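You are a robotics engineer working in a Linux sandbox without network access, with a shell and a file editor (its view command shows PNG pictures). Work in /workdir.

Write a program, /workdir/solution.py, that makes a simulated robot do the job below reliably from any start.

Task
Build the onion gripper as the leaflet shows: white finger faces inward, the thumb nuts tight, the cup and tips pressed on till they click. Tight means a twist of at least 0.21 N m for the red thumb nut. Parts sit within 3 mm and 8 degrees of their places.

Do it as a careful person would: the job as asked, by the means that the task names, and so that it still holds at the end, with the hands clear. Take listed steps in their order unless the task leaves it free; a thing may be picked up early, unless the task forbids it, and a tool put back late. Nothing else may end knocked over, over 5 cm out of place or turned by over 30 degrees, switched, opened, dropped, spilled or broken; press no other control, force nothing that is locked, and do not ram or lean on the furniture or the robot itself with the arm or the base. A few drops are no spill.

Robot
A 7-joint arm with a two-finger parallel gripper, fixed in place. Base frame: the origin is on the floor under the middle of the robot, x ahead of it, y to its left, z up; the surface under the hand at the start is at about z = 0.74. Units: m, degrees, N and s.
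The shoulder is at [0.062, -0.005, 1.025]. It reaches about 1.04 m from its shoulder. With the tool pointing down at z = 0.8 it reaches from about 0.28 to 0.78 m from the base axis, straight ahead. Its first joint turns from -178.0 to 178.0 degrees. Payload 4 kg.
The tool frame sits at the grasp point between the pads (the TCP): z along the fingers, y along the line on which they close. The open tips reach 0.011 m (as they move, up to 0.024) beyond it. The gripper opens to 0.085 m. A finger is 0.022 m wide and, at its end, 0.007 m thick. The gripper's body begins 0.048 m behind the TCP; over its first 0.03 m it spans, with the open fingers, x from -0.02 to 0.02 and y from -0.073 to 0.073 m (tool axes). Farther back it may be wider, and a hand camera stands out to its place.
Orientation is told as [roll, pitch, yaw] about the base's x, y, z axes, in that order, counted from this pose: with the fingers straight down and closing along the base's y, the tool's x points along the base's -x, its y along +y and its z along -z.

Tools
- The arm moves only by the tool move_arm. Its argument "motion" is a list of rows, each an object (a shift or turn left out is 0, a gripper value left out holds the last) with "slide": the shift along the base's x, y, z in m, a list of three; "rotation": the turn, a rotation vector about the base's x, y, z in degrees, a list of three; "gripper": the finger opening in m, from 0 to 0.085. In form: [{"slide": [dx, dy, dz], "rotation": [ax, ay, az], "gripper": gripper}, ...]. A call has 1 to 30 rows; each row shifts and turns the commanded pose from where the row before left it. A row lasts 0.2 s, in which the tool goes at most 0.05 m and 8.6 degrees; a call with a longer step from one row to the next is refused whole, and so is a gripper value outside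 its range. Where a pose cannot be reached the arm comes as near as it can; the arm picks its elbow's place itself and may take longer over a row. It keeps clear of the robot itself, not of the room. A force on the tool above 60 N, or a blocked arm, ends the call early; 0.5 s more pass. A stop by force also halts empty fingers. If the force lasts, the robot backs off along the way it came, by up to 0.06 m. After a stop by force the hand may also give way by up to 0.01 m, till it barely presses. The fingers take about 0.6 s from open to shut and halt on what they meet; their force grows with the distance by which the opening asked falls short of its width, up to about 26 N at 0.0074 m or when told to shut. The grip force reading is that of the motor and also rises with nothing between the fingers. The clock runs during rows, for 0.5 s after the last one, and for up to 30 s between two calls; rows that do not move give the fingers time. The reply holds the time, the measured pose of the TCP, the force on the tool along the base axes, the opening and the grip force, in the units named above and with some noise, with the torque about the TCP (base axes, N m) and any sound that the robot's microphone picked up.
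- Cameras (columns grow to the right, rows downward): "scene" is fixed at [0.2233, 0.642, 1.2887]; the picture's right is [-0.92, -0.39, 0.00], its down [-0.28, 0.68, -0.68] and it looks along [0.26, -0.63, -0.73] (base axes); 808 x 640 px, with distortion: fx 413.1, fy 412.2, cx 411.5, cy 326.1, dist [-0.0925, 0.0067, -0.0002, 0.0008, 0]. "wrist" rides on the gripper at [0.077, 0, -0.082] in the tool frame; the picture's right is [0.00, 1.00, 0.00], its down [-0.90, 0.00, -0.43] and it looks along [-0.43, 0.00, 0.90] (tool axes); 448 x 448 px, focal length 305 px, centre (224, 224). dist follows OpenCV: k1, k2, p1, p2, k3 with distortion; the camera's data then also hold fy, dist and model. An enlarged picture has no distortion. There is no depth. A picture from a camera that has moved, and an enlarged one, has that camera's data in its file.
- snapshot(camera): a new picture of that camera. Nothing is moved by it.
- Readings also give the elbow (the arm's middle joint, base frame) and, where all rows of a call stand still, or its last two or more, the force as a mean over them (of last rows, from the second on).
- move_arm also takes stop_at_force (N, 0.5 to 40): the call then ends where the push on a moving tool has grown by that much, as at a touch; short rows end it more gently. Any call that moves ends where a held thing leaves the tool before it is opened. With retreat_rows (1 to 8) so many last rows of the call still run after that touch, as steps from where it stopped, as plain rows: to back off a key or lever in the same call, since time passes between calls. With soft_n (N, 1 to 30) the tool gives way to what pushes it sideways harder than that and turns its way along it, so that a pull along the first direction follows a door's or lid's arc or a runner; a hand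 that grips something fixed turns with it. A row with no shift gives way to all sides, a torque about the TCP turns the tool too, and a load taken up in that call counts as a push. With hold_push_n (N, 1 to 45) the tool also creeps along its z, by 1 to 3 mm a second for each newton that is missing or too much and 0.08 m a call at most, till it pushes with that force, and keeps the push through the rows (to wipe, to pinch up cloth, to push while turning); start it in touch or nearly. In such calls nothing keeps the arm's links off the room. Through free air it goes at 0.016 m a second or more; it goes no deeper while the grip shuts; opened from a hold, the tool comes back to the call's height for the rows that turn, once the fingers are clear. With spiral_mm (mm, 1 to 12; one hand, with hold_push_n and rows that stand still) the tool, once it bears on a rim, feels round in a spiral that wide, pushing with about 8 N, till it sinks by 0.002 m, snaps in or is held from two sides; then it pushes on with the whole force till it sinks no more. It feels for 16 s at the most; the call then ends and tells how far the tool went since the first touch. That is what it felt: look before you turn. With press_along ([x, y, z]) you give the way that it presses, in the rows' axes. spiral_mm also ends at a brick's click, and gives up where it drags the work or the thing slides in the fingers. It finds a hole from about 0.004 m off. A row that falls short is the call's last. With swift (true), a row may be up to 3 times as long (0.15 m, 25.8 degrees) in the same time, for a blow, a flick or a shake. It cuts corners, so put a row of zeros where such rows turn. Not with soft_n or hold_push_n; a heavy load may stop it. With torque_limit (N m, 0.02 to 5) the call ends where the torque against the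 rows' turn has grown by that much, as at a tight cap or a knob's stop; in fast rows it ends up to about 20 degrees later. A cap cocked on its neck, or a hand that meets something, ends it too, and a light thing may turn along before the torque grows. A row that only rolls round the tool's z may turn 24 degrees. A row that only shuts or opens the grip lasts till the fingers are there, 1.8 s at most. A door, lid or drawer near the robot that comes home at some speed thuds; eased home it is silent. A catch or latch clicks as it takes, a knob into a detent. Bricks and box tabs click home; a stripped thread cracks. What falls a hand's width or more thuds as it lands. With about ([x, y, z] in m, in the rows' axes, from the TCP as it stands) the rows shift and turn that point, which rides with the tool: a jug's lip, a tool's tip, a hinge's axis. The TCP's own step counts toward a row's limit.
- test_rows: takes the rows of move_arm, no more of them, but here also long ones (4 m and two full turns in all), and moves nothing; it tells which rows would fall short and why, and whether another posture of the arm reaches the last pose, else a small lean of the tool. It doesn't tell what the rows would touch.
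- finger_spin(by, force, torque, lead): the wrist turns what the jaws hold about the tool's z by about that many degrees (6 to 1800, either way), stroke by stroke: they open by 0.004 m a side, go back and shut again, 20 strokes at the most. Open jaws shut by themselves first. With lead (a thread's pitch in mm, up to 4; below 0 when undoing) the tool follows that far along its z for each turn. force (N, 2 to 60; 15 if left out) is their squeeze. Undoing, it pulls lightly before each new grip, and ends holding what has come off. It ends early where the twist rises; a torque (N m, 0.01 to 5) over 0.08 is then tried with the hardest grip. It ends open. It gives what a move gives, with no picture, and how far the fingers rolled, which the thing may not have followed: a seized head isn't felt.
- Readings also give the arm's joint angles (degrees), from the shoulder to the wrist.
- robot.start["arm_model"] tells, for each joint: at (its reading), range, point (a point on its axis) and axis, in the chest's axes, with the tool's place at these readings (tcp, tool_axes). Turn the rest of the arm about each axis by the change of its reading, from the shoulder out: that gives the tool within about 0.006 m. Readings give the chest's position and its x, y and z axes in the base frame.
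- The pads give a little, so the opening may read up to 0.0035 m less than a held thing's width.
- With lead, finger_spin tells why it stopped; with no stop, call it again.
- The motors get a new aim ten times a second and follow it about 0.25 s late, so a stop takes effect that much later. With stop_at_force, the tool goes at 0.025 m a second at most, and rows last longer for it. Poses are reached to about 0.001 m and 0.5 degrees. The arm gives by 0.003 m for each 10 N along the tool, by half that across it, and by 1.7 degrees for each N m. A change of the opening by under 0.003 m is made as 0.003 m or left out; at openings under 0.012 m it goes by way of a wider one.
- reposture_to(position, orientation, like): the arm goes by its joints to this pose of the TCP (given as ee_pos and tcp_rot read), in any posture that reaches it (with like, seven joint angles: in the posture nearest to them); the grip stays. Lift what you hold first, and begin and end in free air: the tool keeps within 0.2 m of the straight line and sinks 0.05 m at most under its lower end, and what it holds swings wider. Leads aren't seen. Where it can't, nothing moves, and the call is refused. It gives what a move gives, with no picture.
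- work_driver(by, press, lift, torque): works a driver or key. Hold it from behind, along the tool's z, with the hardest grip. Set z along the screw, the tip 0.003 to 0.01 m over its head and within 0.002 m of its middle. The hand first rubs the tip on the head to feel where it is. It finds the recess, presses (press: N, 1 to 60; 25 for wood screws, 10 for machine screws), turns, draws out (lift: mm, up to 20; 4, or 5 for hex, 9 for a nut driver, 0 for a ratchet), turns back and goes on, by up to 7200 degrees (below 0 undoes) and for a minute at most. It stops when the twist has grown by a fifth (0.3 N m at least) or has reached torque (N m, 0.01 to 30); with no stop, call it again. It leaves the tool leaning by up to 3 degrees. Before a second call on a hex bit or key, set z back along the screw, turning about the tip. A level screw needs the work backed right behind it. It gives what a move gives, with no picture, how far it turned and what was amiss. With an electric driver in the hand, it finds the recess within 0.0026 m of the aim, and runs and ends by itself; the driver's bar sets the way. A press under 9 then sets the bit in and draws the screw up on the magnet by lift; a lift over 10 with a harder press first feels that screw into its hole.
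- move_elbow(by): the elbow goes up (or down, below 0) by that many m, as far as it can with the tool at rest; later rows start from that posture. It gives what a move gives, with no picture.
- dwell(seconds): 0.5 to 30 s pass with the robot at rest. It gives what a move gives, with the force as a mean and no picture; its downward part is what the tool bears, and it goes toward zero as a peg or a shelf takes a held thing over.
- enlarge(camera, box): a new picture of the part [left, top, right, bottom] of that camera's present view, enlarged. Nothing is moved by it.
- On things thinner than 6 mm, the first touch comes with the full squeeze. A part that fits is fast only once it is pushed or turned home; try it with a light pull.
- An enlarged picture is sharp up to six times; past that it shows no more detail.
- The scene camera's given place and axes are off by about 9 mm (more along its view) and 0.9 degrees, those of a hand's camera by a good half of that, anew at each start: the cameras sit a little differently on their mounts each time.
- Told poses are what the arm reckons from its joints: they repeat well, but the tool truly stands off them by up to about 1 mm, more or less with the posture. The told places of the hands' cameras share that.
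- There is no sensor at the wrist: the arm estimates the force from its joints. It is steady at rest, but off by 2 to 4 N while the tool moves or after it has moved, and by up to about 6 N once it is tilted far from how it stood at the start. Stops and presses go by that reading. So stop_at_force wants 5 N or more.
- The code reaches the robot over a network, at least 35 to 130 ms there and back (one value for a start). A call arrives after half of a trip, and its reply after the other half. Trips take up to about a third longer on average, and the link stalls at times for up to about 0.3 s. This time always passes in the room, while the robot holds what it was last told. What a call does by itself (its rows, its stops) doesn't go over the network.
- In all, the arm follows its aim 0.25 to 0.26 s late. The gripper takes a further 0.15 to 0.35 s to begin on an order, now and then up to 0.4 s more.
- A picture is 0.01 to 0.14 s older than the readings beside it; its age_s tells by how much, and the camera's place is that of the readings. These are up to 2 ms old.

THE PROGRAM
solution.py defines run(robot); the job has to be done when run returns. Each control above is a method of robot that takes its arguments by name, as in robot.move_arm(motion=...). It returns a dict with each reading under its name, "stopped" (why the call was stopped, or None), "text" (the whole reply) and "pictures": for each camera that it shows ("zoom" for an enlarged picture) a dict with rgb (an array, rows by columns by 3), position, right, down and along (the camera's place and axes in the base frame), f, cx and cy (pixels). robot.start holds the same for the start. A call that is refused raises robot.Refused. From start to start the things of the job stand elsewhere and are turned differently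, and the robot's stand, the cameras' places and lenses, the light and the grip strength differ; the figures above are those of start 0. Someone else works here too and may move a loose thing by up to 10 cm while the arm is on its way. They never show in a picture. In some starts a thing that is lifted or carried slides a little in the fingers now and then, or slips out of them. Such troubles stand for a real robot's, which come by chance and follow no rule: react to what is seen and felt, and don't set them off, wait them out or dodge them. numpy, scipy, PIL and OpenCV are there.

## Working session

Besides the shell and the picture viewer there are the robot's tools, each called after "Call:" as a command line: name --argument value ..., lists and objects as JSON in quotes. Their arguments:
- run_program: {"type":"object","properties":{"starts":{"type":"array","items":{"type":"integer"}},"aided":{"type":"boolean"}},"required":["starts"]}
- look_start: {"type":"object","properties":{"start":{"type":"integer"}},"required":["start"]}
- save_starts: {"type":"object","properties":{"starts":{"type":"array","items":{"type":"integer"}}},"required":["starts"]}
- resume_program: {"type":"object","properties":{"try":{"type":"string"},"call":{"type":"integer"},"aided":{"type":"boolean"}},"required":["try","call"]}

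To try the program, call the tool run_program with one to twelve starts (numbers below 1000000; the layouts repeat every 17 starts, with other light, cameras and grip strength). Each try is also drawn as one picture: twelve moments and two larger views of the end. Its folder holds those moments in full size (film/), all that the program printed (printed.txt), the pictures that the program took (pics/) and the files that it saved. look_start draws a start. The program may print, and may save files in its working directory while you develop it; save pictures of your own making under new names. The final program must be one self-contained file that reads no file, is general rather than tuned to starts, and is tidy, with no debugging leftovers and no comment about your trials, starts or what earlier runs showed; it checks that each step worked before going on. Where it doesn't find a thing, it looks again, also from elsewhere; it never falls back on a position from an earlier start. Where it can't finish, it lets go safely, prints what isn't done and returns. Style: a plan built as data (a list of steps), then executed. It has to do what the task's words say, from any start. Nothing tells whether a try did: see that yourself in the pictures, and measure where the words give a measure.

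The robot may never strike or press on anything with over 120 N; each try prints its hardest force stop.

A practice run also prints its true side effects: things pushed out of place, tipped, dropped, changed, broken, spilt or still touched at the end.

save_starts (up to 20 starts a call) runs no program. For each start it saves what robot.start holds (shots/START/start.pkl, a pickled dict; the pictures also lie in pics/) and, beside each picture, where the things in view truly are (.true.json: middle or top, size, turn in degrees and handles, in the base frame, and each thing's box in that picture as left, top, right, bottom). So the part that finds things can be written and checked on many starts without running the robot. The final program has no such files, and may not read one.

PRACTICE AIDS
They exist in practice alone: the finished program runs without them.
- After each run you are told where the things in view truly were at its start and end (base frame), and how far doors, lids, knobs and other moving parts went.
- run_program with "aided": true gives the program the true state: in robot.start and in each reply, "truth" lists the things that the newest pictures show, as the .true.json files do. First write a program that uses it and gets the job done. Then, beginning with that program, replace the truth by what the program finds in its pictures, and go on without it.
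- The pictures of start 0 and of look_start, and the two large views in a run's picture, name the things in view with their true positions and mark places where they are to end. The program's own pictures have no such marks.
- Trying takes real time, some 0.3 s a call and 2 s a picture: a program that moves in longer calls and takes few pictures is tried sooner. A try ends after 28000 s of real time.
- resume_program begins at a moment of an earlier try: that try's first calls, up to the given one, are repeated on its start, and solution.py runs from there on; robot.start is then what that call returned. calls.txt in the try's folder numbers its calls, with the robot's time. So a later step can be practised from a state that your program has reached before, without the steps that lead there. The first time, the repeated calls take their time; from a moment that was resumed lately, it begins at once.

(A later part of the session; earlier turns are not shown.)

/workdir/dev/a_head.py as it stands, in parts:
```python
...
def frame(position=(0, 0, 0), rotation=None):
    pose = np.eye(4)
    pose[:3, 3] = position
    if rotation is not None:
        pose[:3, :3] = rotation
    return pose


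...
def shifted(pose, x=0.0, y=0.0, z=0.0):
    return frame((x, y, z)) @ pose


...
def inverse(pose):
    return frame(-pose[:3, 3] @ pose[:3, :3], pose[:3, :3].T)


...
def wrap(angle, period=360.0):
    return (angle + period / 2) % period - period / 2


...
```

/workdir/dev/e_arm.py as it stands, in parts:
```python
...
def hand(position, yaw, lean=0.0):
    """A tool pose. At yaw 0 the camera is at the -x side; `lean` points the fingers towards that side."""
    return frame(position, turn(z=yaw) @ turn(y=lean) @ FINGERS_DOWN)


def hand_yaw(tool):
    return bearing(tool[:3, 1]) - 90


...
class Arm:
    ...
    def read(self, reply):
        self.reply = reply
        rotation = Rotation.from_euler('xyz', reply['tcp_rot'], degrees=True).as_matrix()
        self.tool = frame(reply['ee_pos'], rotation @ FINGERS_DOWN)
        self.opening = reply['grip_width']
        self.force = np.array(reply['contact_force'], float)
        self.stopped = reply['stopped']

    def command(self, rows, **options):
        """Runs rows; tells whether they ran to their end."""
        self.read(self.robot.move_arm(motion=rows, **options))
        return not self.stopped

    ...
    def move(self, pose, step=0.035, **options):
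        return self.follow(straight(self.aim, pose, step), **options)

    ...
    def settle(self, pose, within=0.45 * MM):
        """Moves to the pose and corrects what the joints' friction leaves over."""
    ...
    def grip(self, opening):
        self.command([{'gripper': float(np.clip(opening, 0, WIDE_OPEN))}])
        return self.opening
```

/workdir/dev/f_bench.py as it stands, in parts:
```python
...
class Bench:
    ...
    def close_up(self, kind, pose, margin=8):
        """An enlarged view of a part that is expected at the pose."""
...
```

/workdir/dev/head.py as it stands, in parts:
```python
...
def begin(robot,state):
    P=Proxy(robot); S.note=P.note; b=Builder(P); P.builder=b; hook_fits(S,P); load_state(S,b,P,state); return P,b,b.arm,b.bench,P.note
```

```bash
cd /workdir; cat dev/g_grips.py dev/h_build.py dev/sol_dev.py dev/dbg.py dev/head.py
```

```text
# ---------------------------------------------------------------- choosing a grip

def surface_points(solids, spacing=0.004):
    """Points along the lines between each solid's corners."""
    points = []
    for corners in solids:
        for k, a in enumerate(corners):
            for b in corners[k + 1:]:
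                points.append(np.linspace(a, b, int(np.linalg.norm(b - a) / spacing) + 2))
    return np.unique(np.round(np.vstack(points) / 0.002), axis=0) * 0.002


def clearance(points, things):
    """The least distance from the points to the things, each taken as standing prisms."""
    least = 0.05
    for thing in things:
        if np.min(np.linalg.norm(points[::20, :2] - thing.pose[:2, 3], axis=1)) > 0.05 + 2 * thing.kind.half[0] * MM:
            continue
        local = carry(inverse(thing.pose), points)
        for solid in thing.kind.shape.solids:
            if thing.kind.period:
                aside = np.linalg.norm(np.maximum(np.abs(local[:, :2]) - solid[:, :2].max(0), 0), axis=1)
            else:
                aside = np.linalg.norm(local[:, :2], axis=1) - solid[:, 0].max()
            least = min(least, np.maximum(aside, local[:, 2] - solid[:, 2].max()).min())
    return least


def grip_on(kind, yaw, lean):
    """The tool's pose in the frame of a part that it holds."""
    tool = hand((0, 0, 0), yaw, lean)
    along = tool[:3, 2]
    tip = 0.005 * along * [1, 1, 0] + [0, 0, kind.tips * MM + 0.011 * abs(np.sin(np.radians(lean)))]
    return frame(tip - tip_reach(kind.width * MM) * along, tool[:3, :3])


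def lifted(tool, height):
    return shifted(tool, z=max(0.0, height - tool[2, 3]))


def awkwardness(tool, height, hand_points, things):
    """The cost of working at this pose, which is come to from that height; infinite where it can't be done."""
    if not (reachable(tool) and reachable(lifted(tool, height))):
        return np.inf
    points = carry(tool, hand_points)
    room = clearance(points[points[:, 2] < tool[2, 3] + 0.11], things)
    if room < 0.002:
        return np.inf
    return 3 * max(0.0, 0.012 - room) / MM + abs(winding(tool) - 180) / 20

# ---------------------------------------------------------------- the work

@dataclass
class Step:
    name: str
    kind: Kind
    seat: np.ndarray              # the part's last pose, in the palm's frame
    entry: float                  # how far above the seat it meets its hole or its pin, in mm
    method: str


LEANS = (0, 4, -4, 8, -8, 12, -12, 16, -16, 20, -20, 25, -25, 30, -30)


class Builder:
    """Takes the parts one by one and fits them."""

    def __init__(self, robot):
        self.robot = robot
        self.arm = Arm(robot)
        self.bench = Bench(robot, self.arm)
        self.held = None              # the part in the hand, with its pose in the tool's frame
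        self.source = None            # the tool's pose when it took the part

    def room_opening(self, kind):
        return min((kind.width + 14) * MM, WIDE_OPEN)

    def carry_height(self, kind):
        return self.bench.highest() + (kind.tips + 45) * MM

    def seat_tool(self, step, grip, points):
        """The best pose of the tool for putting a part that is held so on its seat, and its cost."""
        seat = self.bench.palm @ step.seat
        yaws = [0] if step.kind is FINGER else range(0, 360, step.kind.period or 15)
        others = self.bench.obstacles(with_palm=False)
        tools = [seat @ standing(0, 0, 0, yaw) @ grip for yaw in yaws]
        costs = [awkwardness(tool, self.carry_height(step.kind), points, others) for tool in tools]
        return tools[int(np.argmin(costs))], min(costs)

    def choose_grip(self, step, things):
        """The part and the grip on it that are the easiest to take and to put in place."""
        kind, height = step.kind, self.carry_height(step.kind)
        points = surface_points(gripper_solids(self.room_opening(kind)))
        best = (np.inf, None, None)
        for lean in LEANS:
            if abs(lean) > best[0]:
                break
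            placing = {}
            for thing in things:
                others = [other for other in self.bench.obstacles() if other is not thing]
                for yaw in range(0, 360, 90 if kind.period else 15):
                    grip = grip_on(kind, yaw, lean)
                    cost = abs(lean) + awkwardness(thing.pose @ grip, height, points, others)
                    if cost >= best[0]:
                        continue
                    key = yaw if kind.period else 0
                    if key not in placing:
                        placing[key] = self.seat_tool(step, grip, points)[1]
                    if cost + placing[key] < best[0]:
                        best = (cost + placing[key], thing, grip)
        if best[1] is None:
            raise Setback('there is no way to take a %s' % kind.name)
        return best[1:]

    def fetch(self, step):
        """Takes a part of the step's kind and lifts it."""
        arm, bench, kind = self.arm, self.bench, step.kind
        thing, grip = self.choose_grip(step, bench.find(kind))
        for _ in range(4):
            arm.travel(lifted(thing.pose @ grip, self.carry_height(kind)), self.carry_height(kind),
                       self.room_opening(kind))
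            aimed = thing.pose @ grip
            bench.refresh(bench.snapshot(), thing.pose[:2, 3], 0.11)
            near = [other for other in bench.find(kind) if apart(other.pose, aimed) < 0.03]
            thing, grip = self.choose_grip(step, near or bench.find(kind))
            if apart(thing.pose @ grip, arm.tool) < 0.02 and np.linalg.norm(turn_between(thing.pose @ grip, arm.tool)) < 35:
                break
        sights = []
        self.watch(thing, sights, 'A')
        arm.must_follow(straight(arm.aim, lifted(thing.pose @ grip, arm.aim[2, 3])))
        arm.must_follow(straight(arm.aim, shifted(thing.pose @ grip, z=(kind.height - kind.tips + 10) * MM), 0.02))
        self.watch(thing, sights, 'B')
        if not arm.move(shifted(thing.pose @ grip, z=0.001), 0.004, stop_at_force=7):
            note('descent stopped', arm.stopped, (arm.tool[2, 3] - (thing.pose @ grip)[2, 3]) / MM)
            raise Setback('the hand met something beside the %s' % kind.name)
        self.watch(thing, sights, 'C')
        arm.settle(thing.pose @ grip, 0.5 * MM)
        self.source = arm.tool
        width = arm.grip(0.0)
        note('gripped', kind.name, width, arm.reply['finger_force'], 'lean', round(lean_of(arm.tool @ frame(rotation=FINGERS_DOWN)), 1))
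        if width < 0.5 * kind.width * MM:
            raise Setback('the %s was missed' % kind.name)
        bench.loose.remove(thing)
        self.held = Thing(kind, inverse(arm.tool) @ thing.pose)
        self.held.pose[1, 3] = 0
        twist = hand_yaw(inverse(self.held.pose))
        self.held.pose = self.held.pose @ standing(0, 0, 0, wrap(twist, 90) if kind.period else twist)
        self.check_held(lifted=False)
        arm.must_follow(straight(arm.aim, shifted(arm.aim, z=0.015), 0.008))

    def watch(self, thing, sights, tag=''):
        """Takes one more close view of a part that stands still, and fits its pose to all of them."""
        kind = thing.kind
        view = self.bench.close_up(kind, thing.pose).behind(self.bench.screens(thing.pose))
        freedom = np.array([5, 5, 2, 0, 0, 10 if kind.period else 0])
        pose, agreement = fit(view, kind.shape, thing.pose, freedom, (4, 2, 0.8))
        if agreement < 0.4:
            note('watch', tag, kind.name, 'agreement', round(agreement, 2))
            self.bench.loose.remove(thing)
            raise Setback('the %s is no longer where it was seen' % kind.name)
        sights.append((view, find_edges(view, kind.shape, pose, 0.6)))
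        before = thing.pose
        thing.pose = solve_pose(sights, thing.pose, freedom * [1, 1, 1 if len(sights) > 1 else 0, 1, 1, 1])
        note('watch', tag, kind.name, np.round(thing.pose[:3, 3] / MM, 1), round(yaw_of(thing.pose), 1), 'single', np.round((pose[:3, 3] - thing.pose[:3, 3]) / MM, 1), round(agreement, 2))

    def check_held(self, lifted=True):
        """Looks how the part sits in the hand."""
        arm, kind = self.arm, self.held.kind
        guess = arm.tool @ self.held.pose
        view = self.bench.close_up(kind, guess)
        closing = np.abs(self.held.pose[1, :2]) > 0.7
        pose, agreement = fit(view, kind.shape, guess, [2, 2, 0, 0, 0, 1.5 if kind.period else 0])
        note('held', kind.name, np.round(offset(guess, pose), 2), round(agreement, 2), arm.opening)
        freedom = [*np.where(closing, 0.5, 5), 5, *np.where(closing, 5, 0.5), 1.5 if kind.period else 0]
        pose2, agreement2 = fit(view, kind.shape, guess, freedom)
        note('    free', np.round(offset(guess, pose2), 2), round(agreement2, 2))
        if lifted and np.linalg.norm(offset(guess, pose)[:3]) > 0.4:
            pose, agreement = pose2, agreement2
        if agreement < 0.4:
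            raise Setback('the %s is not seen well in the hand' % kind.name)
        self.held.pose = inverse(arm.tool) @ pose

    def held_screens(self):
        return [carry(self.arm.tool @ self.held.pose, solid) for solid in self.held.kind.shape.solids]

    def bring(self, step):
        """Brings the held part to just above where it enters; returns the tool's pose at the seat."""
        arm, bench, kind = self.arm, self.bench, step.kind
        points = surface_points(gripper_solids(self.room_opening(kind)))
        for _ in range(3):
            tool, cost = self.seat_tool(step, inverse(self.held.pose), points)
            if cost == np.inf:
                raise Setback('the %s cannot be put in place as it is held' % kind.name)
            place = inverse(bench.palm) @ tool @ self.held.pose
            arm.travel(lifted(tool, self.carry_height(kind)), self.carry_height(kind))
            if bench.track_palm(self.held_screens()) < 0.01:
                break

        def seated():
            return bench.palm @ place @ inverse(self.held.pose)

        arm.must_follow(straight(arm.aim, lifted(seated(), arm.aim[2, 3])))
        arm.must_follow(straight(arm.aim, shifted(seated(), z=(step.entry + 12) * MM), 0.02))
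        self.check_held()
        bench.track_palm(self.held_screens())
        arm.settle(shifted(seated(), z=(step.entry + 3) * MM))
        note('settled', np.round((arm.tool[:3, 3] - seated()[:3, 3]) / MM, 2), np.round(turn_between(seated(), arm.tool), 2))
        return seated()

    def let_go(self):
        kind, self.held = self.held.kind, None
        self.arm.grip(self.room_opening(kind))
        self.arm.must_follow(straight(self.arm.aim, shifted(self.arm.aim, z=(kind.height - kind.tips + 12) * MM), 0.01))

    def set_down(self, step):
        arm = self.arm
        seated = self.bring(step)
        arm.move(shifted(arm.aim, z=seated[2, 3] - 0.003 - arm.tool[2, 3]), 0.002, stop_at_force=7)
        note('down', np.round((arm.tool[:3, 3] - seated[:3, 3]) / MM, 2), arm.force, bool(arm.stopped))
        for _ in range(2):
            if arm.tool[2, 3] - seated[2, 3] < 0.003:
                break
            arm.feel_in(8, 2)
            note('felt', np.round((arm.tool[:3, 3] - seated[:3, 3]) / MM, 2), arm.force, arm.stopped, arm.reply.get('the tool went since the first touch'))
        if arm.tool[2, 3] - seated[2, 3] > 0.003:
            raise Setback('the %s did not go in' % step.kind.name)
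        self.let_go()
        self.confirm(step)

    def confirm(self, step):
        """Looks whether the part sits on its seat."""
        bench, kind = self.bench, step.kind
        seat = bench.palm @ step.seat
        view = bench.close_up(kind, seat).behind(bench.screens(seat))
        pose, agreement = fit(view, kind.shape, seat, [2, 2, 1, 0, 0, 5 if kind.period else 0])
        note('confirm', kind.name, np.round((inverse(seat) @ pose)[:3, 3] / MM, 2), round(yaw_of(inverse(seat) @ pose), 1), round(agreement, 2))
        bench.fitted.append(Thing(kind, step.seat))

    def perform(self, step):
        self.fetch(step)
        getattr(self, step.method)(step)


def seat_at(x, y, z, yaw=0.0):
    return standing(x * MM, y * MM, z * MM, yaw)


POCKETS = [(50, 0, -90), (0, 50, 0), (-50, 0, 90), (0, -50, 180)]
PLAN = ([Step('stem', STEM, seat_at(0, 0, 24), 12, 'set_down')]
        + [Step('sleeve %d' % (k + 1), SLEEVE, seat_at(x, y, 36), 32, 'set_down') for k, (x, y) in enumerate(CORNERS)]
        + [Step('finger %d' % (k + 1), FINGER, seat_at(x, y, 24, yaw), 12, 'set_down')
           for k, (x, y, yaw) in enumerate(POCKETS)])
import sys; sys.path.insert(0,'/workdir/dev')
from dbg import *
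import traceback, os
S=load_all(*FILES)
from sol import *
def run(robot):
    t0=time.time(); c0=time.process_time()
    P=Proxy(robot); S.note=P.note
    b=Builder(P); k0=0; P.builder=b; hook_fits(S,P)
    cfg=eval(open('/workdir/dev/cfg.txt').read())
    try:
        if cfg.get('state'): k0=load_state(S,b,P,cfg['state'])
        else:
            b.bench.find_palm(); b.bench.calibrate()
            P.note('palm',b.bench.palm[:3,3],yaw_of(b.bench.palm),'mount',np.round(b.bench.mount[:3,3]*1000,2),np.round(turn_between(np.eye(4),b.bench.mount),2))
        for k in range(k0,min(len(PLAN),cfg.get('until',99))):
            save_state(S,b,P,k,'state%02d.pkl'%k)
            P.note('=====',PLAN[k].name)
            b.perform(PLAN[k])
        save_state(S,b,P,k+1,'state%02d.pkl'%(k+1))
    except Exception:
        P.note(traceback.format_exc()); print(traceback.format_exc()[-300:])
    print('real %.0f cpu %.0f'%(time.time()-t0,time.process_time()-c0))
import pickle, sys
from PIL import Image
def load_all(*names):
    g={'__name__':'sol'}
    import types
    m=types.ModuleType('sol'); sys.modules['sol']=m
    src=''.join(open('/workdir/dev/'+n).read() for n in names)
    exec(compile(src,'sol','exec'),m.__dict__)
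    return m
def overlay(S,view,shape,pose,scale=2,edges=True,reach=1.0,screens=()):
    import cv2, numpy as np
    im=cv2.resize((np.clip(view.rgb,0,1)*255).astype(np.uint8),None,fx=scale,fy=scale,interpolation=cv2.INTER_CUBIC)
    pts,n,h=S.outline(view,shape,pose)
    for p in view.project(S.carry(pose,pts)): cv2.circle(im,tuple(int(v) for v in p*scale-0.0),1,(255,255,0),-1)
    if edges:
        e=S.find_edges(view,shape,pose,reach)
        for p in e[2]: im[min(int(p[1]*scale),im.shape[0]-1),min(int(p[0]*scale),im.shape[1]-1)]=(255,0,255)
    return im
def tile(ims,n,fn='/workdir/pics/a.png'):
    w=max(i.shape[1] for i in ims); h=max(i.shape[0] for i in ims)
    W=Image.new('RGB',(w*n,h*((len(ims)+n-1)//n)))
    for i,im in enumerate(ims): W.paste(Image.fromarray(im),((i%n)*w,(i//n)*h))
    W.save(fn)
FILES=('a_head.py','b_shapes.py','c_vision.py','d_seek.py','e_arm.py','f_bench.py','g_grips.py','h_build.py')
import time
class Proxy:
    """counts calls"""
    def __init__(s,robot,n=0): s._r=robot; s.n=n; s.start=robot.start; s.Refused=robot.Refused; s.clock=0
    def __getattr__(s,name):
        f=getattr(s._r,name)
        def call(**k):
            s.n+=1; r=f(**k); s.clock=r.get('clock',s.clock); s.last=r
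            for key in r:
                if 'sound' in key or 'heard' in key: s.note('SOUND',key,r[key])
            return r
        return call
    def note(s,*a):
        with open('notes.txt','a') as f: print('[%d %.0fs]'%(s.n,s.clock),*a,file=f)
def kind_of(S,name): return {k.name:k for k in S.KINDS}[name]
def save_state(S,b,P,k,fn):
    be=b.bench; T=lambda L:[(t.kind.name,t.pose) for t in L]
    d={a:v for a,v in be.__dict__.items() if a not in('robot','arm','loose','fitted')}
    pickle.dump(dict(n=P.n,k=k,bench=d,loose=T(be.loose),fitted=T(be.fitted),aim=b.arm.aim,held=T([b.held]) if b.held else None,source=b.source),open(fn,'wb'))
    P.note('STATE',fn,'call',P.n)
def load_state(S,b,P,fn):
    d=pickle.load(open(fn,'rb')); be=b.bench; T=lambda L:[S.Thing(kind_of(S,n),p) for n,p in L]
    be.__dict__.update(d['bench']); be.loose=T(d['loose']); be.fitted=T(d['fitted']); b.arm.aim=d['aim']; P.n=d['n']
    b.held=T(d['held'])[0] if d['held'] else None; b.source=d['source']
    return d['k']
def hook_fits(S,P):
    import cv2, numpy as np, os
    fit0=S.fit; os.makedirs('fits',exist_ok=True); cnt=[0]
    def fit(v,shape,guess,freedom,reaches=(3.0,1.5,0.8)):
        r=fit0(v,shape,guess,freedom,reaches)
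        caller=sys._getframe(1).f_code.co_name
        if caller!='seek':
            d=dict(v.__dict__); d['rgb']=cv2.imencode('.png',(np.clip(v.rgb,0,1)*255+.5).astype(np.uint8))[1]; d['open']=cv2.imencode('.png',v.open)[1]
            name=[k for k,o in S.__dict__.items() if o is shape or getattr(o,'shape',None) is shape and isinstance(o,S.Kind)]
            cnt[0]+=1
            pickle.dump(dict(view=d,name=name[0] if name else None,shape=None if name else shape.__dict__,guess=guess,freedom=freedom,reaches=reaches,res=r,tool=P.builder.arm.tool,opening=P.builder.arm.opening),open('fits/%04d_%03d_%s_%s.pkl'%(P.n,cnt[0],caller,name[0] if name else 'x'),'wb'))
        return r
    S.fit=fit
def load_fit(S,fn):
    import cv2, numpy as np
    d=pickle.load(open(fn,'rb')); v=S.View.__new__(S.View); v.__dict__.update(d['view']); v.rgb=cv2.imdecode(v.rgb,1).astype(np.float32)/255
    v.open=cv2.imdecode(v.open,0) if hasattr(v,'open') else np.pad(np.ones((438,438),np.uint8),5)
    if 'screens' in d: v=v.behind(d['screens'])
    d['view']=v
    if d['name']:
        o=getattr(S,d['name']); d['shape']=o.shape if isinstance(o,S.Kind) else o
    else: d['shape']=S.Shape(**d['shape'])
    return d
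def load_pic(S,fn,mount=None):
    import json, numpy as np
    p=json.load(open(fn[:-4]+'.json')); p['rgb']=np.array(Image.open(fn).convert('RGB'))
    return S.View(p) if mount is None else S.View(p,mount)
import sys; sys.path.insert(0,'/workdir/dev')
from dbg import *
import traceback, os
S=load_all(*FILES)
from sol import *
def begin(robot,state):
    P=Proxy(robot); S.note=P.note; b=Builder(P); P.builder=b; hook_fits(S,P); load_state(S,b,P,state); return P,b,b.arm,b.bench,P.note
```

View /workdir/start0/pics/000_scene.png

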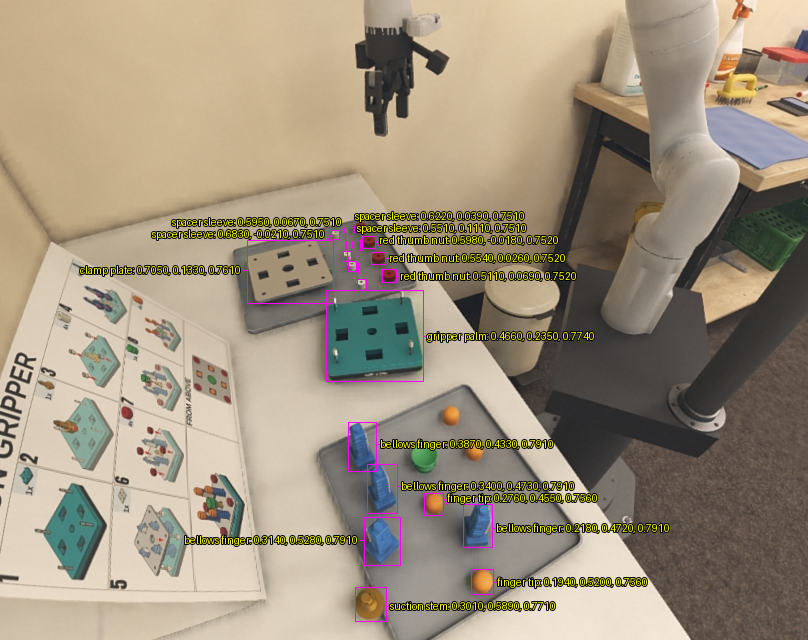

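```bash
cd /workdir; cat runs/014_start13/solution.py; echo ------; cat runs/015_start13/solution.py; echo -----; cat runs/016_start13/solution.py; echo; cat runs/016_start13/notes.txt; ls pics | head -50
```

```text
exec(open('/workdir/dev/head.py').read())
def run(robot):
    P,b,arm,bench,note=begin(robot,'/workdir/runs/012_start13/state09.pkl')
    thing=bench.find(PLATE)[0]
    def grip_for(yaw): return standing(0,0,0,yaw)@hand((0,0.0434,-0.005+tip_reach(.063)),0)
    yaw=min((0,90,180,270),key=lambda y:abs(winding(thing.pose@grip_for(y))-180)); g=grip_for(yaw)
    seat0=seat_at(0,0,50)
    place=min((seat0@standing(0,0,0,y) for y in (0,90,180,270)),key=lambda s:abs(winding(bench.palm@s@g)-180))
    H=bench.highest()+0.05
    arm.travel(lifted(bench.palm@place@g,H),H,0.085); bench.track_palm([]); palm1=bench.palm.copy()
    arm.travel(lifted(thing.pose@g,H),H,0.072)
    sights=[]
    b.watch(thing,sights,'A')
    arm.move(shifted(thing.pose@g,z=0.025)); b.watch(thing,sights,'B')
    arm.settle(shifted(thing.pose@g,z=0.014))
    arm.move(shifted(arm.aim,z=-0.014),0.002,stop_at_force=7)
    note('down',np.round(offset(thing.pose@g,arm.tool),2),arm.force,arm.stopped)
    note('grip',arm.grip(0.0),arm.force)
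    bench.loose.remove(thing)
    b.held=Thing(PLATE,inverse(arm.tool)@thing.pose); b.check_held(False)
    arm.move(shifted(arm.aim,z=0.02),0.005)
    seated=lambda: bench.palm@place@inverse(b.held.pose)
    over=lifted(seated(),H)
    arm.travel(over@frame((0,-0.12,0)),H)
    bench.track_palm(b.held_screens()); note('vs first',np.round(offset(palm1,bench.palm),2))
    bench.palm=palm1
    arm.move(over); b.check_held()
    arm.settle(shifted(seated(),z=0.072))
    bench.snapshot()
    arm.move(shifted(seated(),z=0.050),0.002,stop_at_force=7); note('lowered',np.round(offset(seated(),arm.tool),2),arm.force,arm.stopped)
    b.check_held()
    arm.settle(shifted(seated(),z=0.044),0.3*MM); note('lowered',np.round(offset(seated(),arm.tool),2),arm.force,arm.stopped)
    bench.snapshot()
    save_state(S,b,P,9,'a.pkl')
    arm.grip(0.069); b.held=None
    arm.move(shifted(arm.aim,z=0.05),0.01)
    v=bench.snapshot(); seat=bench.palm@place
    v=v.behind([carry(t.pose,s) for t in bench.assembly() if t.kind in (FINGER,STEM) for s in t.kind.shape.solids[2:]])
    pose,q=fit(v,PLATE.shape,seat,[3,3,10,3,3,2],(6,3,1.5,0.8)); note('plate',np.round(offset(seat,pose),2),q)
    bench.fitted.append(Thing(PLATE,place)); save_state(S,b,P,10,'state10.pkl')
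------
exec(open('/workdir/dev/head.py').read())
def run(robot):
    P,b,arm,bench,note=begin(robot,'/workdir/runs/014_start13/state10.pkl')
    step=Step('nut',NUT,seat_at(58,58,56),12,'x')
    b.fetch(step)
    seat=bench.palm@step.seat
    out=bearing(seat[:3,3]-bench.palm[:3,3])
    yaw=min((out,out+180),key=lambda y:abs(winding(hand(seat[:3,3],y))-180))
    place=standing(*seat[:3,3],yaw-hand_yaw(inverse(b.held.pose)))
    seated=lambda: place@inverse(b.held.pose)
    H=b.carry_height(NUT)
    arm.travel(lifted(seated(),H),H)
    arm.move(shifted(seated(),z=0.045),0.02); b.check_held()
    stud=bench.palm@standing(.058,.058,0)
    sh=Shape('grey',[lathe((3,57),(3,67.2),(2.2,68))],[],rims=[circle(2.2,68)],mirrors=True)
    v=bench.close_up(Kind('s',1,sh,68,3),stud).behind(b.held_screens())
    pose,q=S.fit(v,sh,stud,[2,2,0,0,0,0],(2,1,0.5)); note('stud',np.round(offset(stud,pose),2),q)
    place[:2,3]=pose[:2,3]
    arm.settle(shifted(seated(),z=0.016))
    def rep(t): note(t,np.round((arm.tool[:3,3]-seated()[:3,3])/MM,2),round(hand_yaw(arm.tool)-yaw,1),arm.force,arm.reply['moment'],arm.opening,(arm.stopped or '')[:60],[ (k,v) for k,v in arm.reply.items() if k not in STD])
    STD=set(arm.reply)
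    arm.move(shifted(arm.aim,z=-0.014),0.002,stop_at_force=7); rep('down')
    save_state(S,b,P,10,'a.pkl'); pickle.dump((place,yaw),open('g.pkl','wb'))
    bench.close_up(NUT,arm.tool@b.held.pose)
    def twist(a,**k):
        n=int(abs(a)/8)+1
        arm.command([{'rotation':[0,0,a/n]}]*n,**k); arm.aim=arm.tool.copy()
    twist(28,hold_push_n=4); rep('back')
    for i in range(4):
        twist(-56,hold_push_n=4); rep('turn')
        arm.grip(0.036); twist(56); arm.grip(0); rep('regrip')
    bench.close_up(NUT,arm.tool@b.held.pose)
-----
exec(open('/workdir/dev/head.py').read())
def run(robot):
    P,b,arm,bench,note=begin(robot,'/workdir/runs/015_start13/a.pkl')
    place,yaw=pickle.load(open('/workdir/runs/015_start13/g.pkl','rb'))
    seat=place@inverse(b.held.pose)
    STD=set(k for k in arm.reply)|{'mean force'}
    def rep(t): note(t,np.round((arm.tool[:3,3]-seat[:3,3])/MM,1),arm.reply['joint angles'][6],arm.force,arm.reply['moment'][2],arm.opening,(arm.stopped or '')[:60],[ (k,v) for k,v in arm.reply.items() if k not in STD])
    def twist(a,**k):
        n=int(abs(a)/20)+1
        arm.command([{'rotation':[0,0,a/n]}]*n,**k); arm.aim=arm.tool.copy()
    note(arm.reply["joints allow a turn about the tool's z of"]); rep('start')
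    r=P.snapshot(camera='wrist'); note(list(r))
    twist(190,hold_push_n=4); rep('back')
    for i in range(8):
        twist(-50,hold_push_n=6); rep('turn')
    save_state(S,b,P,10,'a.pkl')
    arm.command([{'slide':[0,0,0.001]}]*5,stop_at_force=8); rep('pull')
    bench.close_up(NUT,arm.tool@b.held.pose)

[309 0s] [240.0, -190.0]
[309 0s] start [-0.   0.   9.8] 20.9 [ 0.3 -2.3  3.1] -0.05 0.0281 stopped in row 7: the force on the tool changed by as much a []
[310 0s] ['stopped', 'text', 'taken', 'pictures']
[311 397s] back [0.3 0.7 6.8] 176.6 [1.4 2.  2.1] 0.03 0.0281  []
[312 399s] turn [1.5 0.  3.4] 132.5 [3.2 1.  5.3] -0.08 0.0281  []
[313 401s] turn [ 1.1 -1.3  3.2] 88.1 [-0.9 -2.6  6.5] -0.03 0.0281  []
[314 402s] turn [ 0.2 -2.1  3. ] 43.9 [ 0.9 -2.2  6.3] 0.02 0.0281  []
[315 404s] turn [-1.1 -1.5  3. ] 0.1 [-2.1 -2.3  4.4] -0.03 0.0281  []
[316 406s] turn [-1.6 -0.7  2.6] -43.2 [-3.7 -3.2  5.4] -0.08 0.0281  []
[317 408s] turn [-1.2  0.3  2.5] -85.5 [-4.  -1.6  6. ] -0.02 0.0281  []
[318 410s] turn [0.2 0.8 2.4] -126.8 [-2.  -0.3  7.3] -0.12 0.0281  []
[319 412s] turn [1.  0.  2.2] -167.5 [0.6 2.8 5.2] -0.02 0.0281  []
[319 412s] STATE a.pkl call 319
[320 413s] pull [1.  0.  2.3] -167.5 [ 3.7  3.6 -1.2] 0.0 0.0281  []
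a.png
b.png
mont0.png
mont1.png
mont2.png
```

```bash
cd /workdir; cat > solution.py <<'E'
exec(open('/workdir/dev/head.py').read())
def run(robot):
    P,b,arm,bench,note=begin(robot,'/workdir/runs/016_start13/a.pkl')
    place,yaw=pickle.load(open('/workdir/runs/015_start13/g.pkl','rb'))
    seat=place@inverse(b.held.pose)
    STD=set(k for k in arm.reply)|{'mean force'}
    def rep(t): note(t,np.round((arm.tool[:3,3]-seat[:3,3])/MM,1),round(hand_yaw(arm.tool)-yaw,1),arm.reply['joint angles'][6],arm.force,arm.reply['moment'],arm.opening,(arm.stopped or ''),[ (k,v) for k,v in arm.reply.items() if k not in STD])
    rep('start')
    arm.grip(0.036); rep('open')
    arm.aim=arm.tool.copy()
    t=hand(seat[:3,3]+[0,0,0.005],yaw)
    for k in range(1):
        a=wrap(yaw-hand_yaw(arm.tool),180)
        a=a+180 if a<0 else a
        n=int(abs(a)/20)+1
        arm.command([{'rotation':[0,0,a/n]}]*n); arm.aim=arm.tool.copy(); rep('turned')
    arm.settle(frame(t[:3,3],hand((0,0,0),hand_yaw(arm.tool))[:3,:3])); rep('settled')
    for k in range(3):
        r=P.finger_spin(by=900,force=15,torque=0.3,lead=1.0); arm.read(r); rep('spin'); note(r['text'])
    arm.aim=arm.tool.copy()
    arm.move(shifted(arm.aim,z=0.03))
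    bench.close_up(NUT,place)
E
```

```text
(no output)
```

Call:
resume_program --try "016_start13" --call 319

```text
start 13: the program ran to its end; ended at 576 s after 9 calls; force stops 0; side effects: none; picture: runs/017_start13/film.png
truly, at the start (base frame, m): gripper palm middle [0.473, 0.261, 0.774], turned -165.0 degrees; bellows finger middle [0.302, 0.524, 0.791], turned 126.0 degrees; bellows finger middle [0.215, 0.545, 0.791], turned 45.0 degrees; bellows finger middle [0.346, 0.486, 0.791], turned -47.0 degrees; bellows finger middle [0.389, 0.441, 0.791], turned -47.0 degrees; spacer sleeve middle [0.551, 0.111, 0.751], turned -45.0 degrees; spacer sleeve middle [0.595, 0.067, 0.751], turned -45.0 degrees; spacer sleeve middle [0.639, 0.023, 0.751], turned -45.0 degrees; spacer sleeve middle [0.681, -0.046, 0.751], turned -133.0 degrees; suction stem middle [0.239, 0.496, 0.775], turned -47.0 degrees; clamp plate middle [0.705, 0.133, 0.761], turned -45.0 degrees; red thumb nut middle [0.511, 0.069, 0.752], turned -45.0 degrees; finger tip middle [0.266, 0.457, 0.756], turned 67.0 degrees; red thumb nut middle [0.554, 0.026, 0.752], turned -45.0 degrees; finger tip middle [0.19, 0.483, 0.756], turned -37.0 degrees; red thumb nut middle [0.598, -0.018, 0.752], turned -45.0 degrees
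truly, at the end (base frame, m): gripper palm middle [0.473, 0.261, 0.774], turned -165.0 degrees; bellows finger middle [0.425, 0.248, 0.811], turned 105.0 degrees; bellows finger middle [0.461, 0.309, 0.811], turned 15.0 degrees; bellows finger middle [0.522, 0.274, 0.811], turned -75.0 degrees; bellows finger middle [0.486, 0.213, 0.811], turned -165.0 degrees; suction stem middle [0.473, 0.261, 0.795], turned -167.0 degrees; clamp plate middle [0.474, 0.26, 0.793], turned -75.0 degrees; red thumb nut middle [0.511, 0.069, 0.752], turned -45.0 degrees; finger tip middle [0.266, 0.457, 0.756], turned 67.0 degrees; red thumb nut middle [0.554, 0.026, 0.752], turned -45.0 degrees; finger tip middle [0.19, 0.483, 0.756], turned -37.0 degrees; red thumb nut middle [0.515, 0.332, 0.804], turned 159.0 degrees; finger tip middle [0.244, 0.39, 0.756], turned -47.0 degrees; red thumb nut middle [0.642, -0.062, 0.752], turned -45.0 degrees; finger tip middle [0.287, 0.345, 0.756], turned -47.0 degrees; suction cup middle [0.307, 0.423, 0.759], turned -47.0 degrees
```

```bash
cd /workdir; cat runs/017_start13/notes.txt; tail -12 runs/017_start13/calls.txt | cut -c1-250
```

```text
[319 0s] start [0.9 0.1 2.2] -209.8 -167.5 [0.6 2.8 5.2] [-0.11, -0.09, -0.02] 0.0281  []
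[320 414s] open [0.9 0.1 2.2] -209.8 -167.5 [-0.6  1.9  1.3] [-0.24, -0.17, -0.02] 0.0359  []
[321 415s] turned [-0.  -0.4  0.5] -180.0 -143.9 [ 0.5 -0.6  0.5] [0.22, 0.05, -0.03] 0.0359  []
[323 416s] settled [-0.  -0.1  4.8] -180.1 -142.4 [-1.1 -0.5 -0.8] [0.06, -0.19, -0.02] 0.0359  []
[324 476s] spin [-0.  -0.5  1.8] -220.3 -172.7 [1.9 0.3 1.6] [0.14, 0.26, -0.07] 0.04  [('fingers rolled', 760.0), ('strokes', 5)]
[324 476s] clock: 476.1
ee_pos: [0.5144, 0.3315, 0.8297]
tcp_rot: [0.2, 0.3, 19.5]
contact_force: [1.9, 0.3, 1.6]
mean force: [1.96, 0.2, 1.53]
moment: [0.14, 0.26, -0.07]
grip_width: 0.04
finger_force: 0.0
joint angles: [56.0, 50.3, 38.4, 79.0, -33.0, 62.3, -172.7]
elbow: [0.2483, 0.2671, 1.29]
chest position: [-0.0001, -0.0001, 1.0246]
chest axes: [[1.0, 0.0, 0.0], [0.0, 1.0, 0.0], [0.0, 0.0, 1.0]]
fingers rolled: 760.0
strokes: 5
[325 548s] spin [ 0.7 -0.2  0.3] -220.2 -171.2 [ 0.6  0.1 -0.6] [0.08, 0.0, -0.05] 0.0393  [('fingers rolled', 900.0), ('strokes', 6)]
[325 548s] clock: 547.9
ee_pos: [0.5151, 0.3318, 0.8282]
tcp_rot: [0.3, -0.7, 19.6]
contact_force: [0.6, 0.1, -0.6]
mean force: [0.87, -0.23, -0.46]
moment: [0.08, 0.0, -0.05]
grip_width: 0.0393
finger_force: 0.0
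joint angles: [57.1, 50.4, 40.0, 80.3, -34.7, 61.1, -171.2]
elbow: [0.243, 0.2708, 1.2899]
chest position: [-0.0001, -0.0001, 1.0246]
chest axes: [[1.0, 0.0, 0.0], [0.0, 1.0, 0.0], [0.0, 0.0, 1.0]]
fingers rolled: 900.0
strokes: 6
[326 575s] spin [-0.4 -1.1  0.2] -507.4 -108.8 [ 1.1 -2.1  1. ] [0.37, 0.12, -0.04] 0.0393 the twist at the wrist rose to the torque asked for [('fingers rolled', 157.0), ('strokes', 3)]
[326 575s] clock: 574.9
ee_pos: [0.514, 0.3309, 0.8281]
tcp_rot: [-0.4, -0.6, 92.4]
contact_force: [1.1, -2.1, 1.0]
mean force: [1.16, -2.09, 1.08]
moment: [0.37, 0.12, -0.04]
grip_width: 0.0393
finger_force: 0.0
joint angles: [48.1, 46.8, 22.4, 80.1, -19.9, 56.3, -108.8]
elbow: [0.2703, 0.2261, 1.3109]
chest position: [-0.0001, -0.0001, 1.0246]
chest axes: [[1.0, 0.0, 0.0], [0.0, 1.0, 0.0], [0.0, 0.0, 1.0]]
fingers rolled: 157.0
strokes: 3
stopped: the twist at the wrist rose to the torque asked for
317 408.1 s move_arm
318 409.9 s move_arm
319 411.8 s move_arm
320 413.8 s move_arm
321 414.8 s move_arm
322 415.6 s move_arm
323 416.3 s move_arm
324 476.1 s finger_spin
325 547.9 s finger_spin
326 574.9 s finger_spin
327 575.8 s move_arm
328 575.9 s enlarge
```

View /workdir/runs/017_start13/film.png

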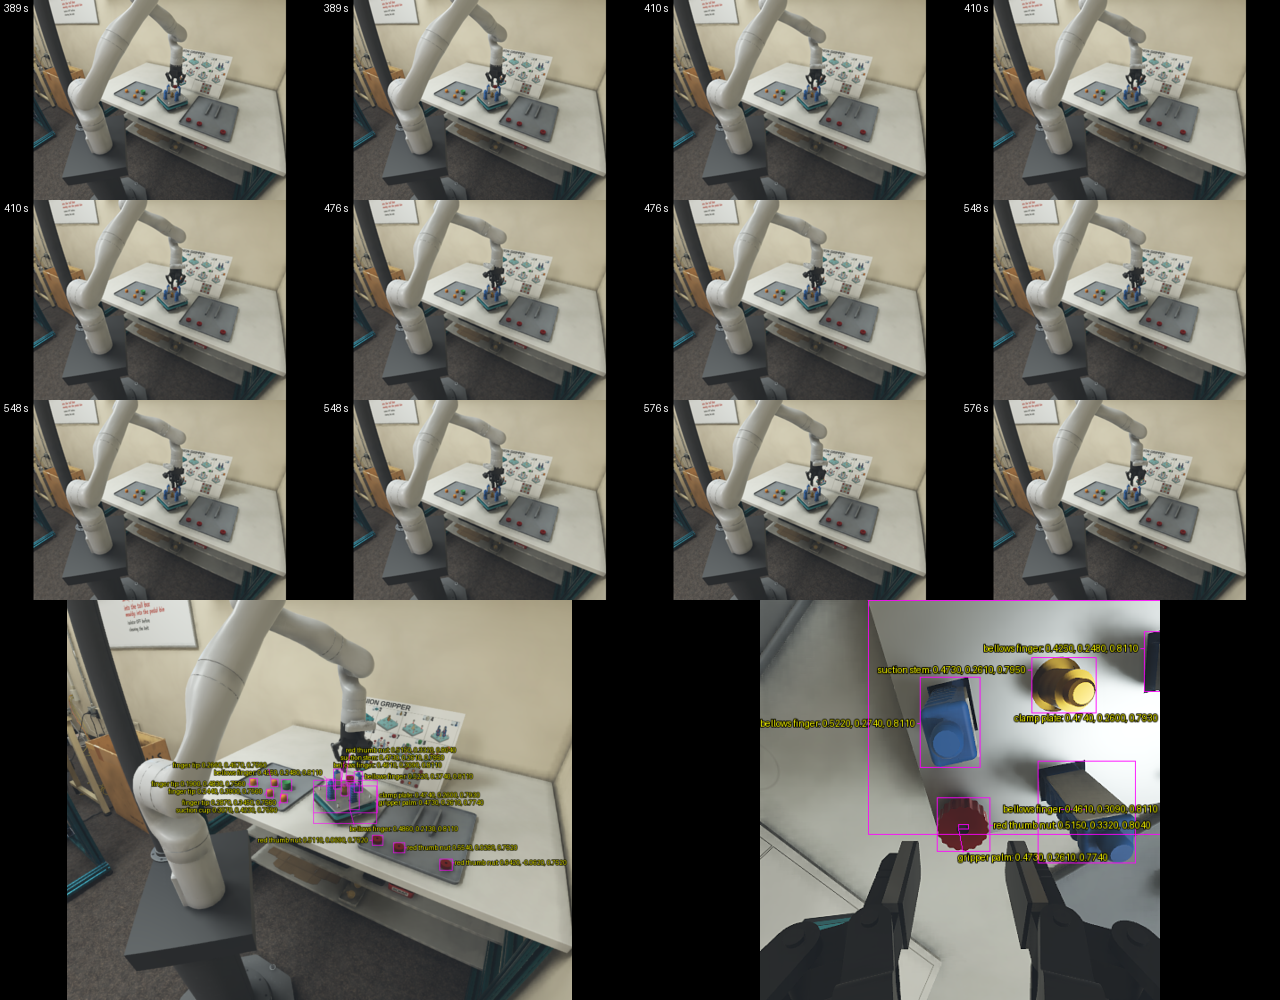

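```bash
cd /workdir; cat > solution.py <<'E'
exec(open('/workdir/dev/head.py').read())
def run(robot):
    P,b,arm,bench,note=begin(robot,'/workdir/runs/016_start13/a.pkl')
    place,yaw=pickle.load(open('/workdir/runs/015_start13/g.pkl','rb'))
    seat=place@inverse(b.held.pose)
    STD=set(k for k in arm.reply)|{'mean force'}
    def rep(t): note(t,np.round((arm.tool[:3,3]-seat[:3,3])/MM,1),round(wrap(hand_yaw(arm.tool)-yaw),1),arm.force,arm.reply['moment'],arm.opening,arm.reply['finger_force'],(arm.stopped or '')[:70],[ (k,v) for k,v in arm.reply.items() if k not in STD])
    def twist(a,step=20,**k):
        n=int(abs(a)/step)+1
        arm.command([{'rotation':[0,0,a/n]}]*n,**k); arm.aim=arm.tool.copy()
    arm.aim=arm.tool.copy()
    rep('start')
    arm.grip(0.034)
    arm.move(shifted(arm.aim,z=0.012))
    twist(wrap(yaw-180-hand_yaw(arm.tool))%360)
    arm.settle(hand(seat[:3,3]+[0,0,0.002],hand_yaw(arm.tool))); rep('settled')
    arm.grip(0); rep('gripped')
    for k in range(3):
        arm.command([{}]*3); rep('rest')
    for k in range(10):
        twist(3); rep('undo')
    for k in range(34):
        twist(-3); rep('do')
E
```

```text
(no output)
```

Call:
resume_program --try "017_start13" --call 326

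```text
start 13: the program ran to its end; ended at 623 s after 52 calls; force stops 0; side effects: grip nut2 is still touched; picture: runs/018_start13/film.png
truly, at the start (base frame, m): gripper palm middle [0.473, 0.261, 0.774], turned -165.0 degrees; bellows finger middle [0.302, 0.524, 0.791], turned 126.0 degrees; bellows finger middle [0.215, 0.545, 0.791], turned 45.0 degrees; bellows finger middle [0.346, 0.486, 0.791], turned -47.0 degrees; bellows finger middle [0.389, 0.441, 0.791], turned -47.0 degrees; spacer sleeve middle [0.551, 0.111, 0.751], turned -45.0 degrees; spacer sleeve middle [0.595, 0.067, 0.751], turned -45.0 degrees; spacer sleeve middle [0.639, 0.023, 0.751], turned -45.0 degrees; spacer sleeve middle [0.681, -0.046, 0.751], turned -133.0 degrees; suction stem middle [0.239, 0.496, 0.775], turned -47.0 degrees; clamp plate middle [0.705, 0.133, 0.761], turned -45.0 degrees; red thumb nut middle [0.511, 0.069, 0.752], turned -45.0 degrees; finger tip middle [0.266, 0.457, 0.756], turned 67.0 degrees; red thumb nut middle [0.554, 0.026, 0.752], turned -45.0 degrees; finger tip middle [0.19, 0.483, 0.756], turned -37.0 degrees; red thumb nut middle [0.598, -0.018, 0.752], turned -45.0 degrees
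truly, at the end (base frame, m): gripper palm middle [0.473, 0.261, 0.774], turned -165.0 degrees; bellows finger middle [0.425, 0.249, 0.811], turned 105.0 degrees; bellows finger middle [0.461, 0.31, 0.811], turned 15.0 degrees; bellows finger middle [0.522, 0.273, 0.811], turned -75.0 degrees; bellows finger middle [0.486, 0.213, 0.811], turned -165.0 degrees; suction stem middle [0.473, 0.261, 0.795], turned -167.0 degrees; clamp plate middle [0.473, 0.26, 0.793], turned -76.0 degrees; red thumb nut middle [0.511, 0.069, 0.752], turned -45.0 degrees; red thumb nut middle [0.554, 0.026, 0.752], turned -45.0 degrees; red thumb nut middle [0.515, 0.332, 0.804], turned 147.0 degrees; finger tip middle [0.244, 0.39, 0.756], turned -47.0 degrees; red thumb nut middle [0.642, -0.062, 0.752], turned -45.0 degrees; finger tip middle [0.287, 0.345, 0.756], turned -47.0 degrees; suction cup middle [0.307, 0.423, 0.759], turned -47.0 degrees; gripper leaflet middle [0.738, 0.455, 0.873], turned -49.0 degrees; finger tray middle [0.274, 0.461, 0.746], turned -47.0 degrees
```

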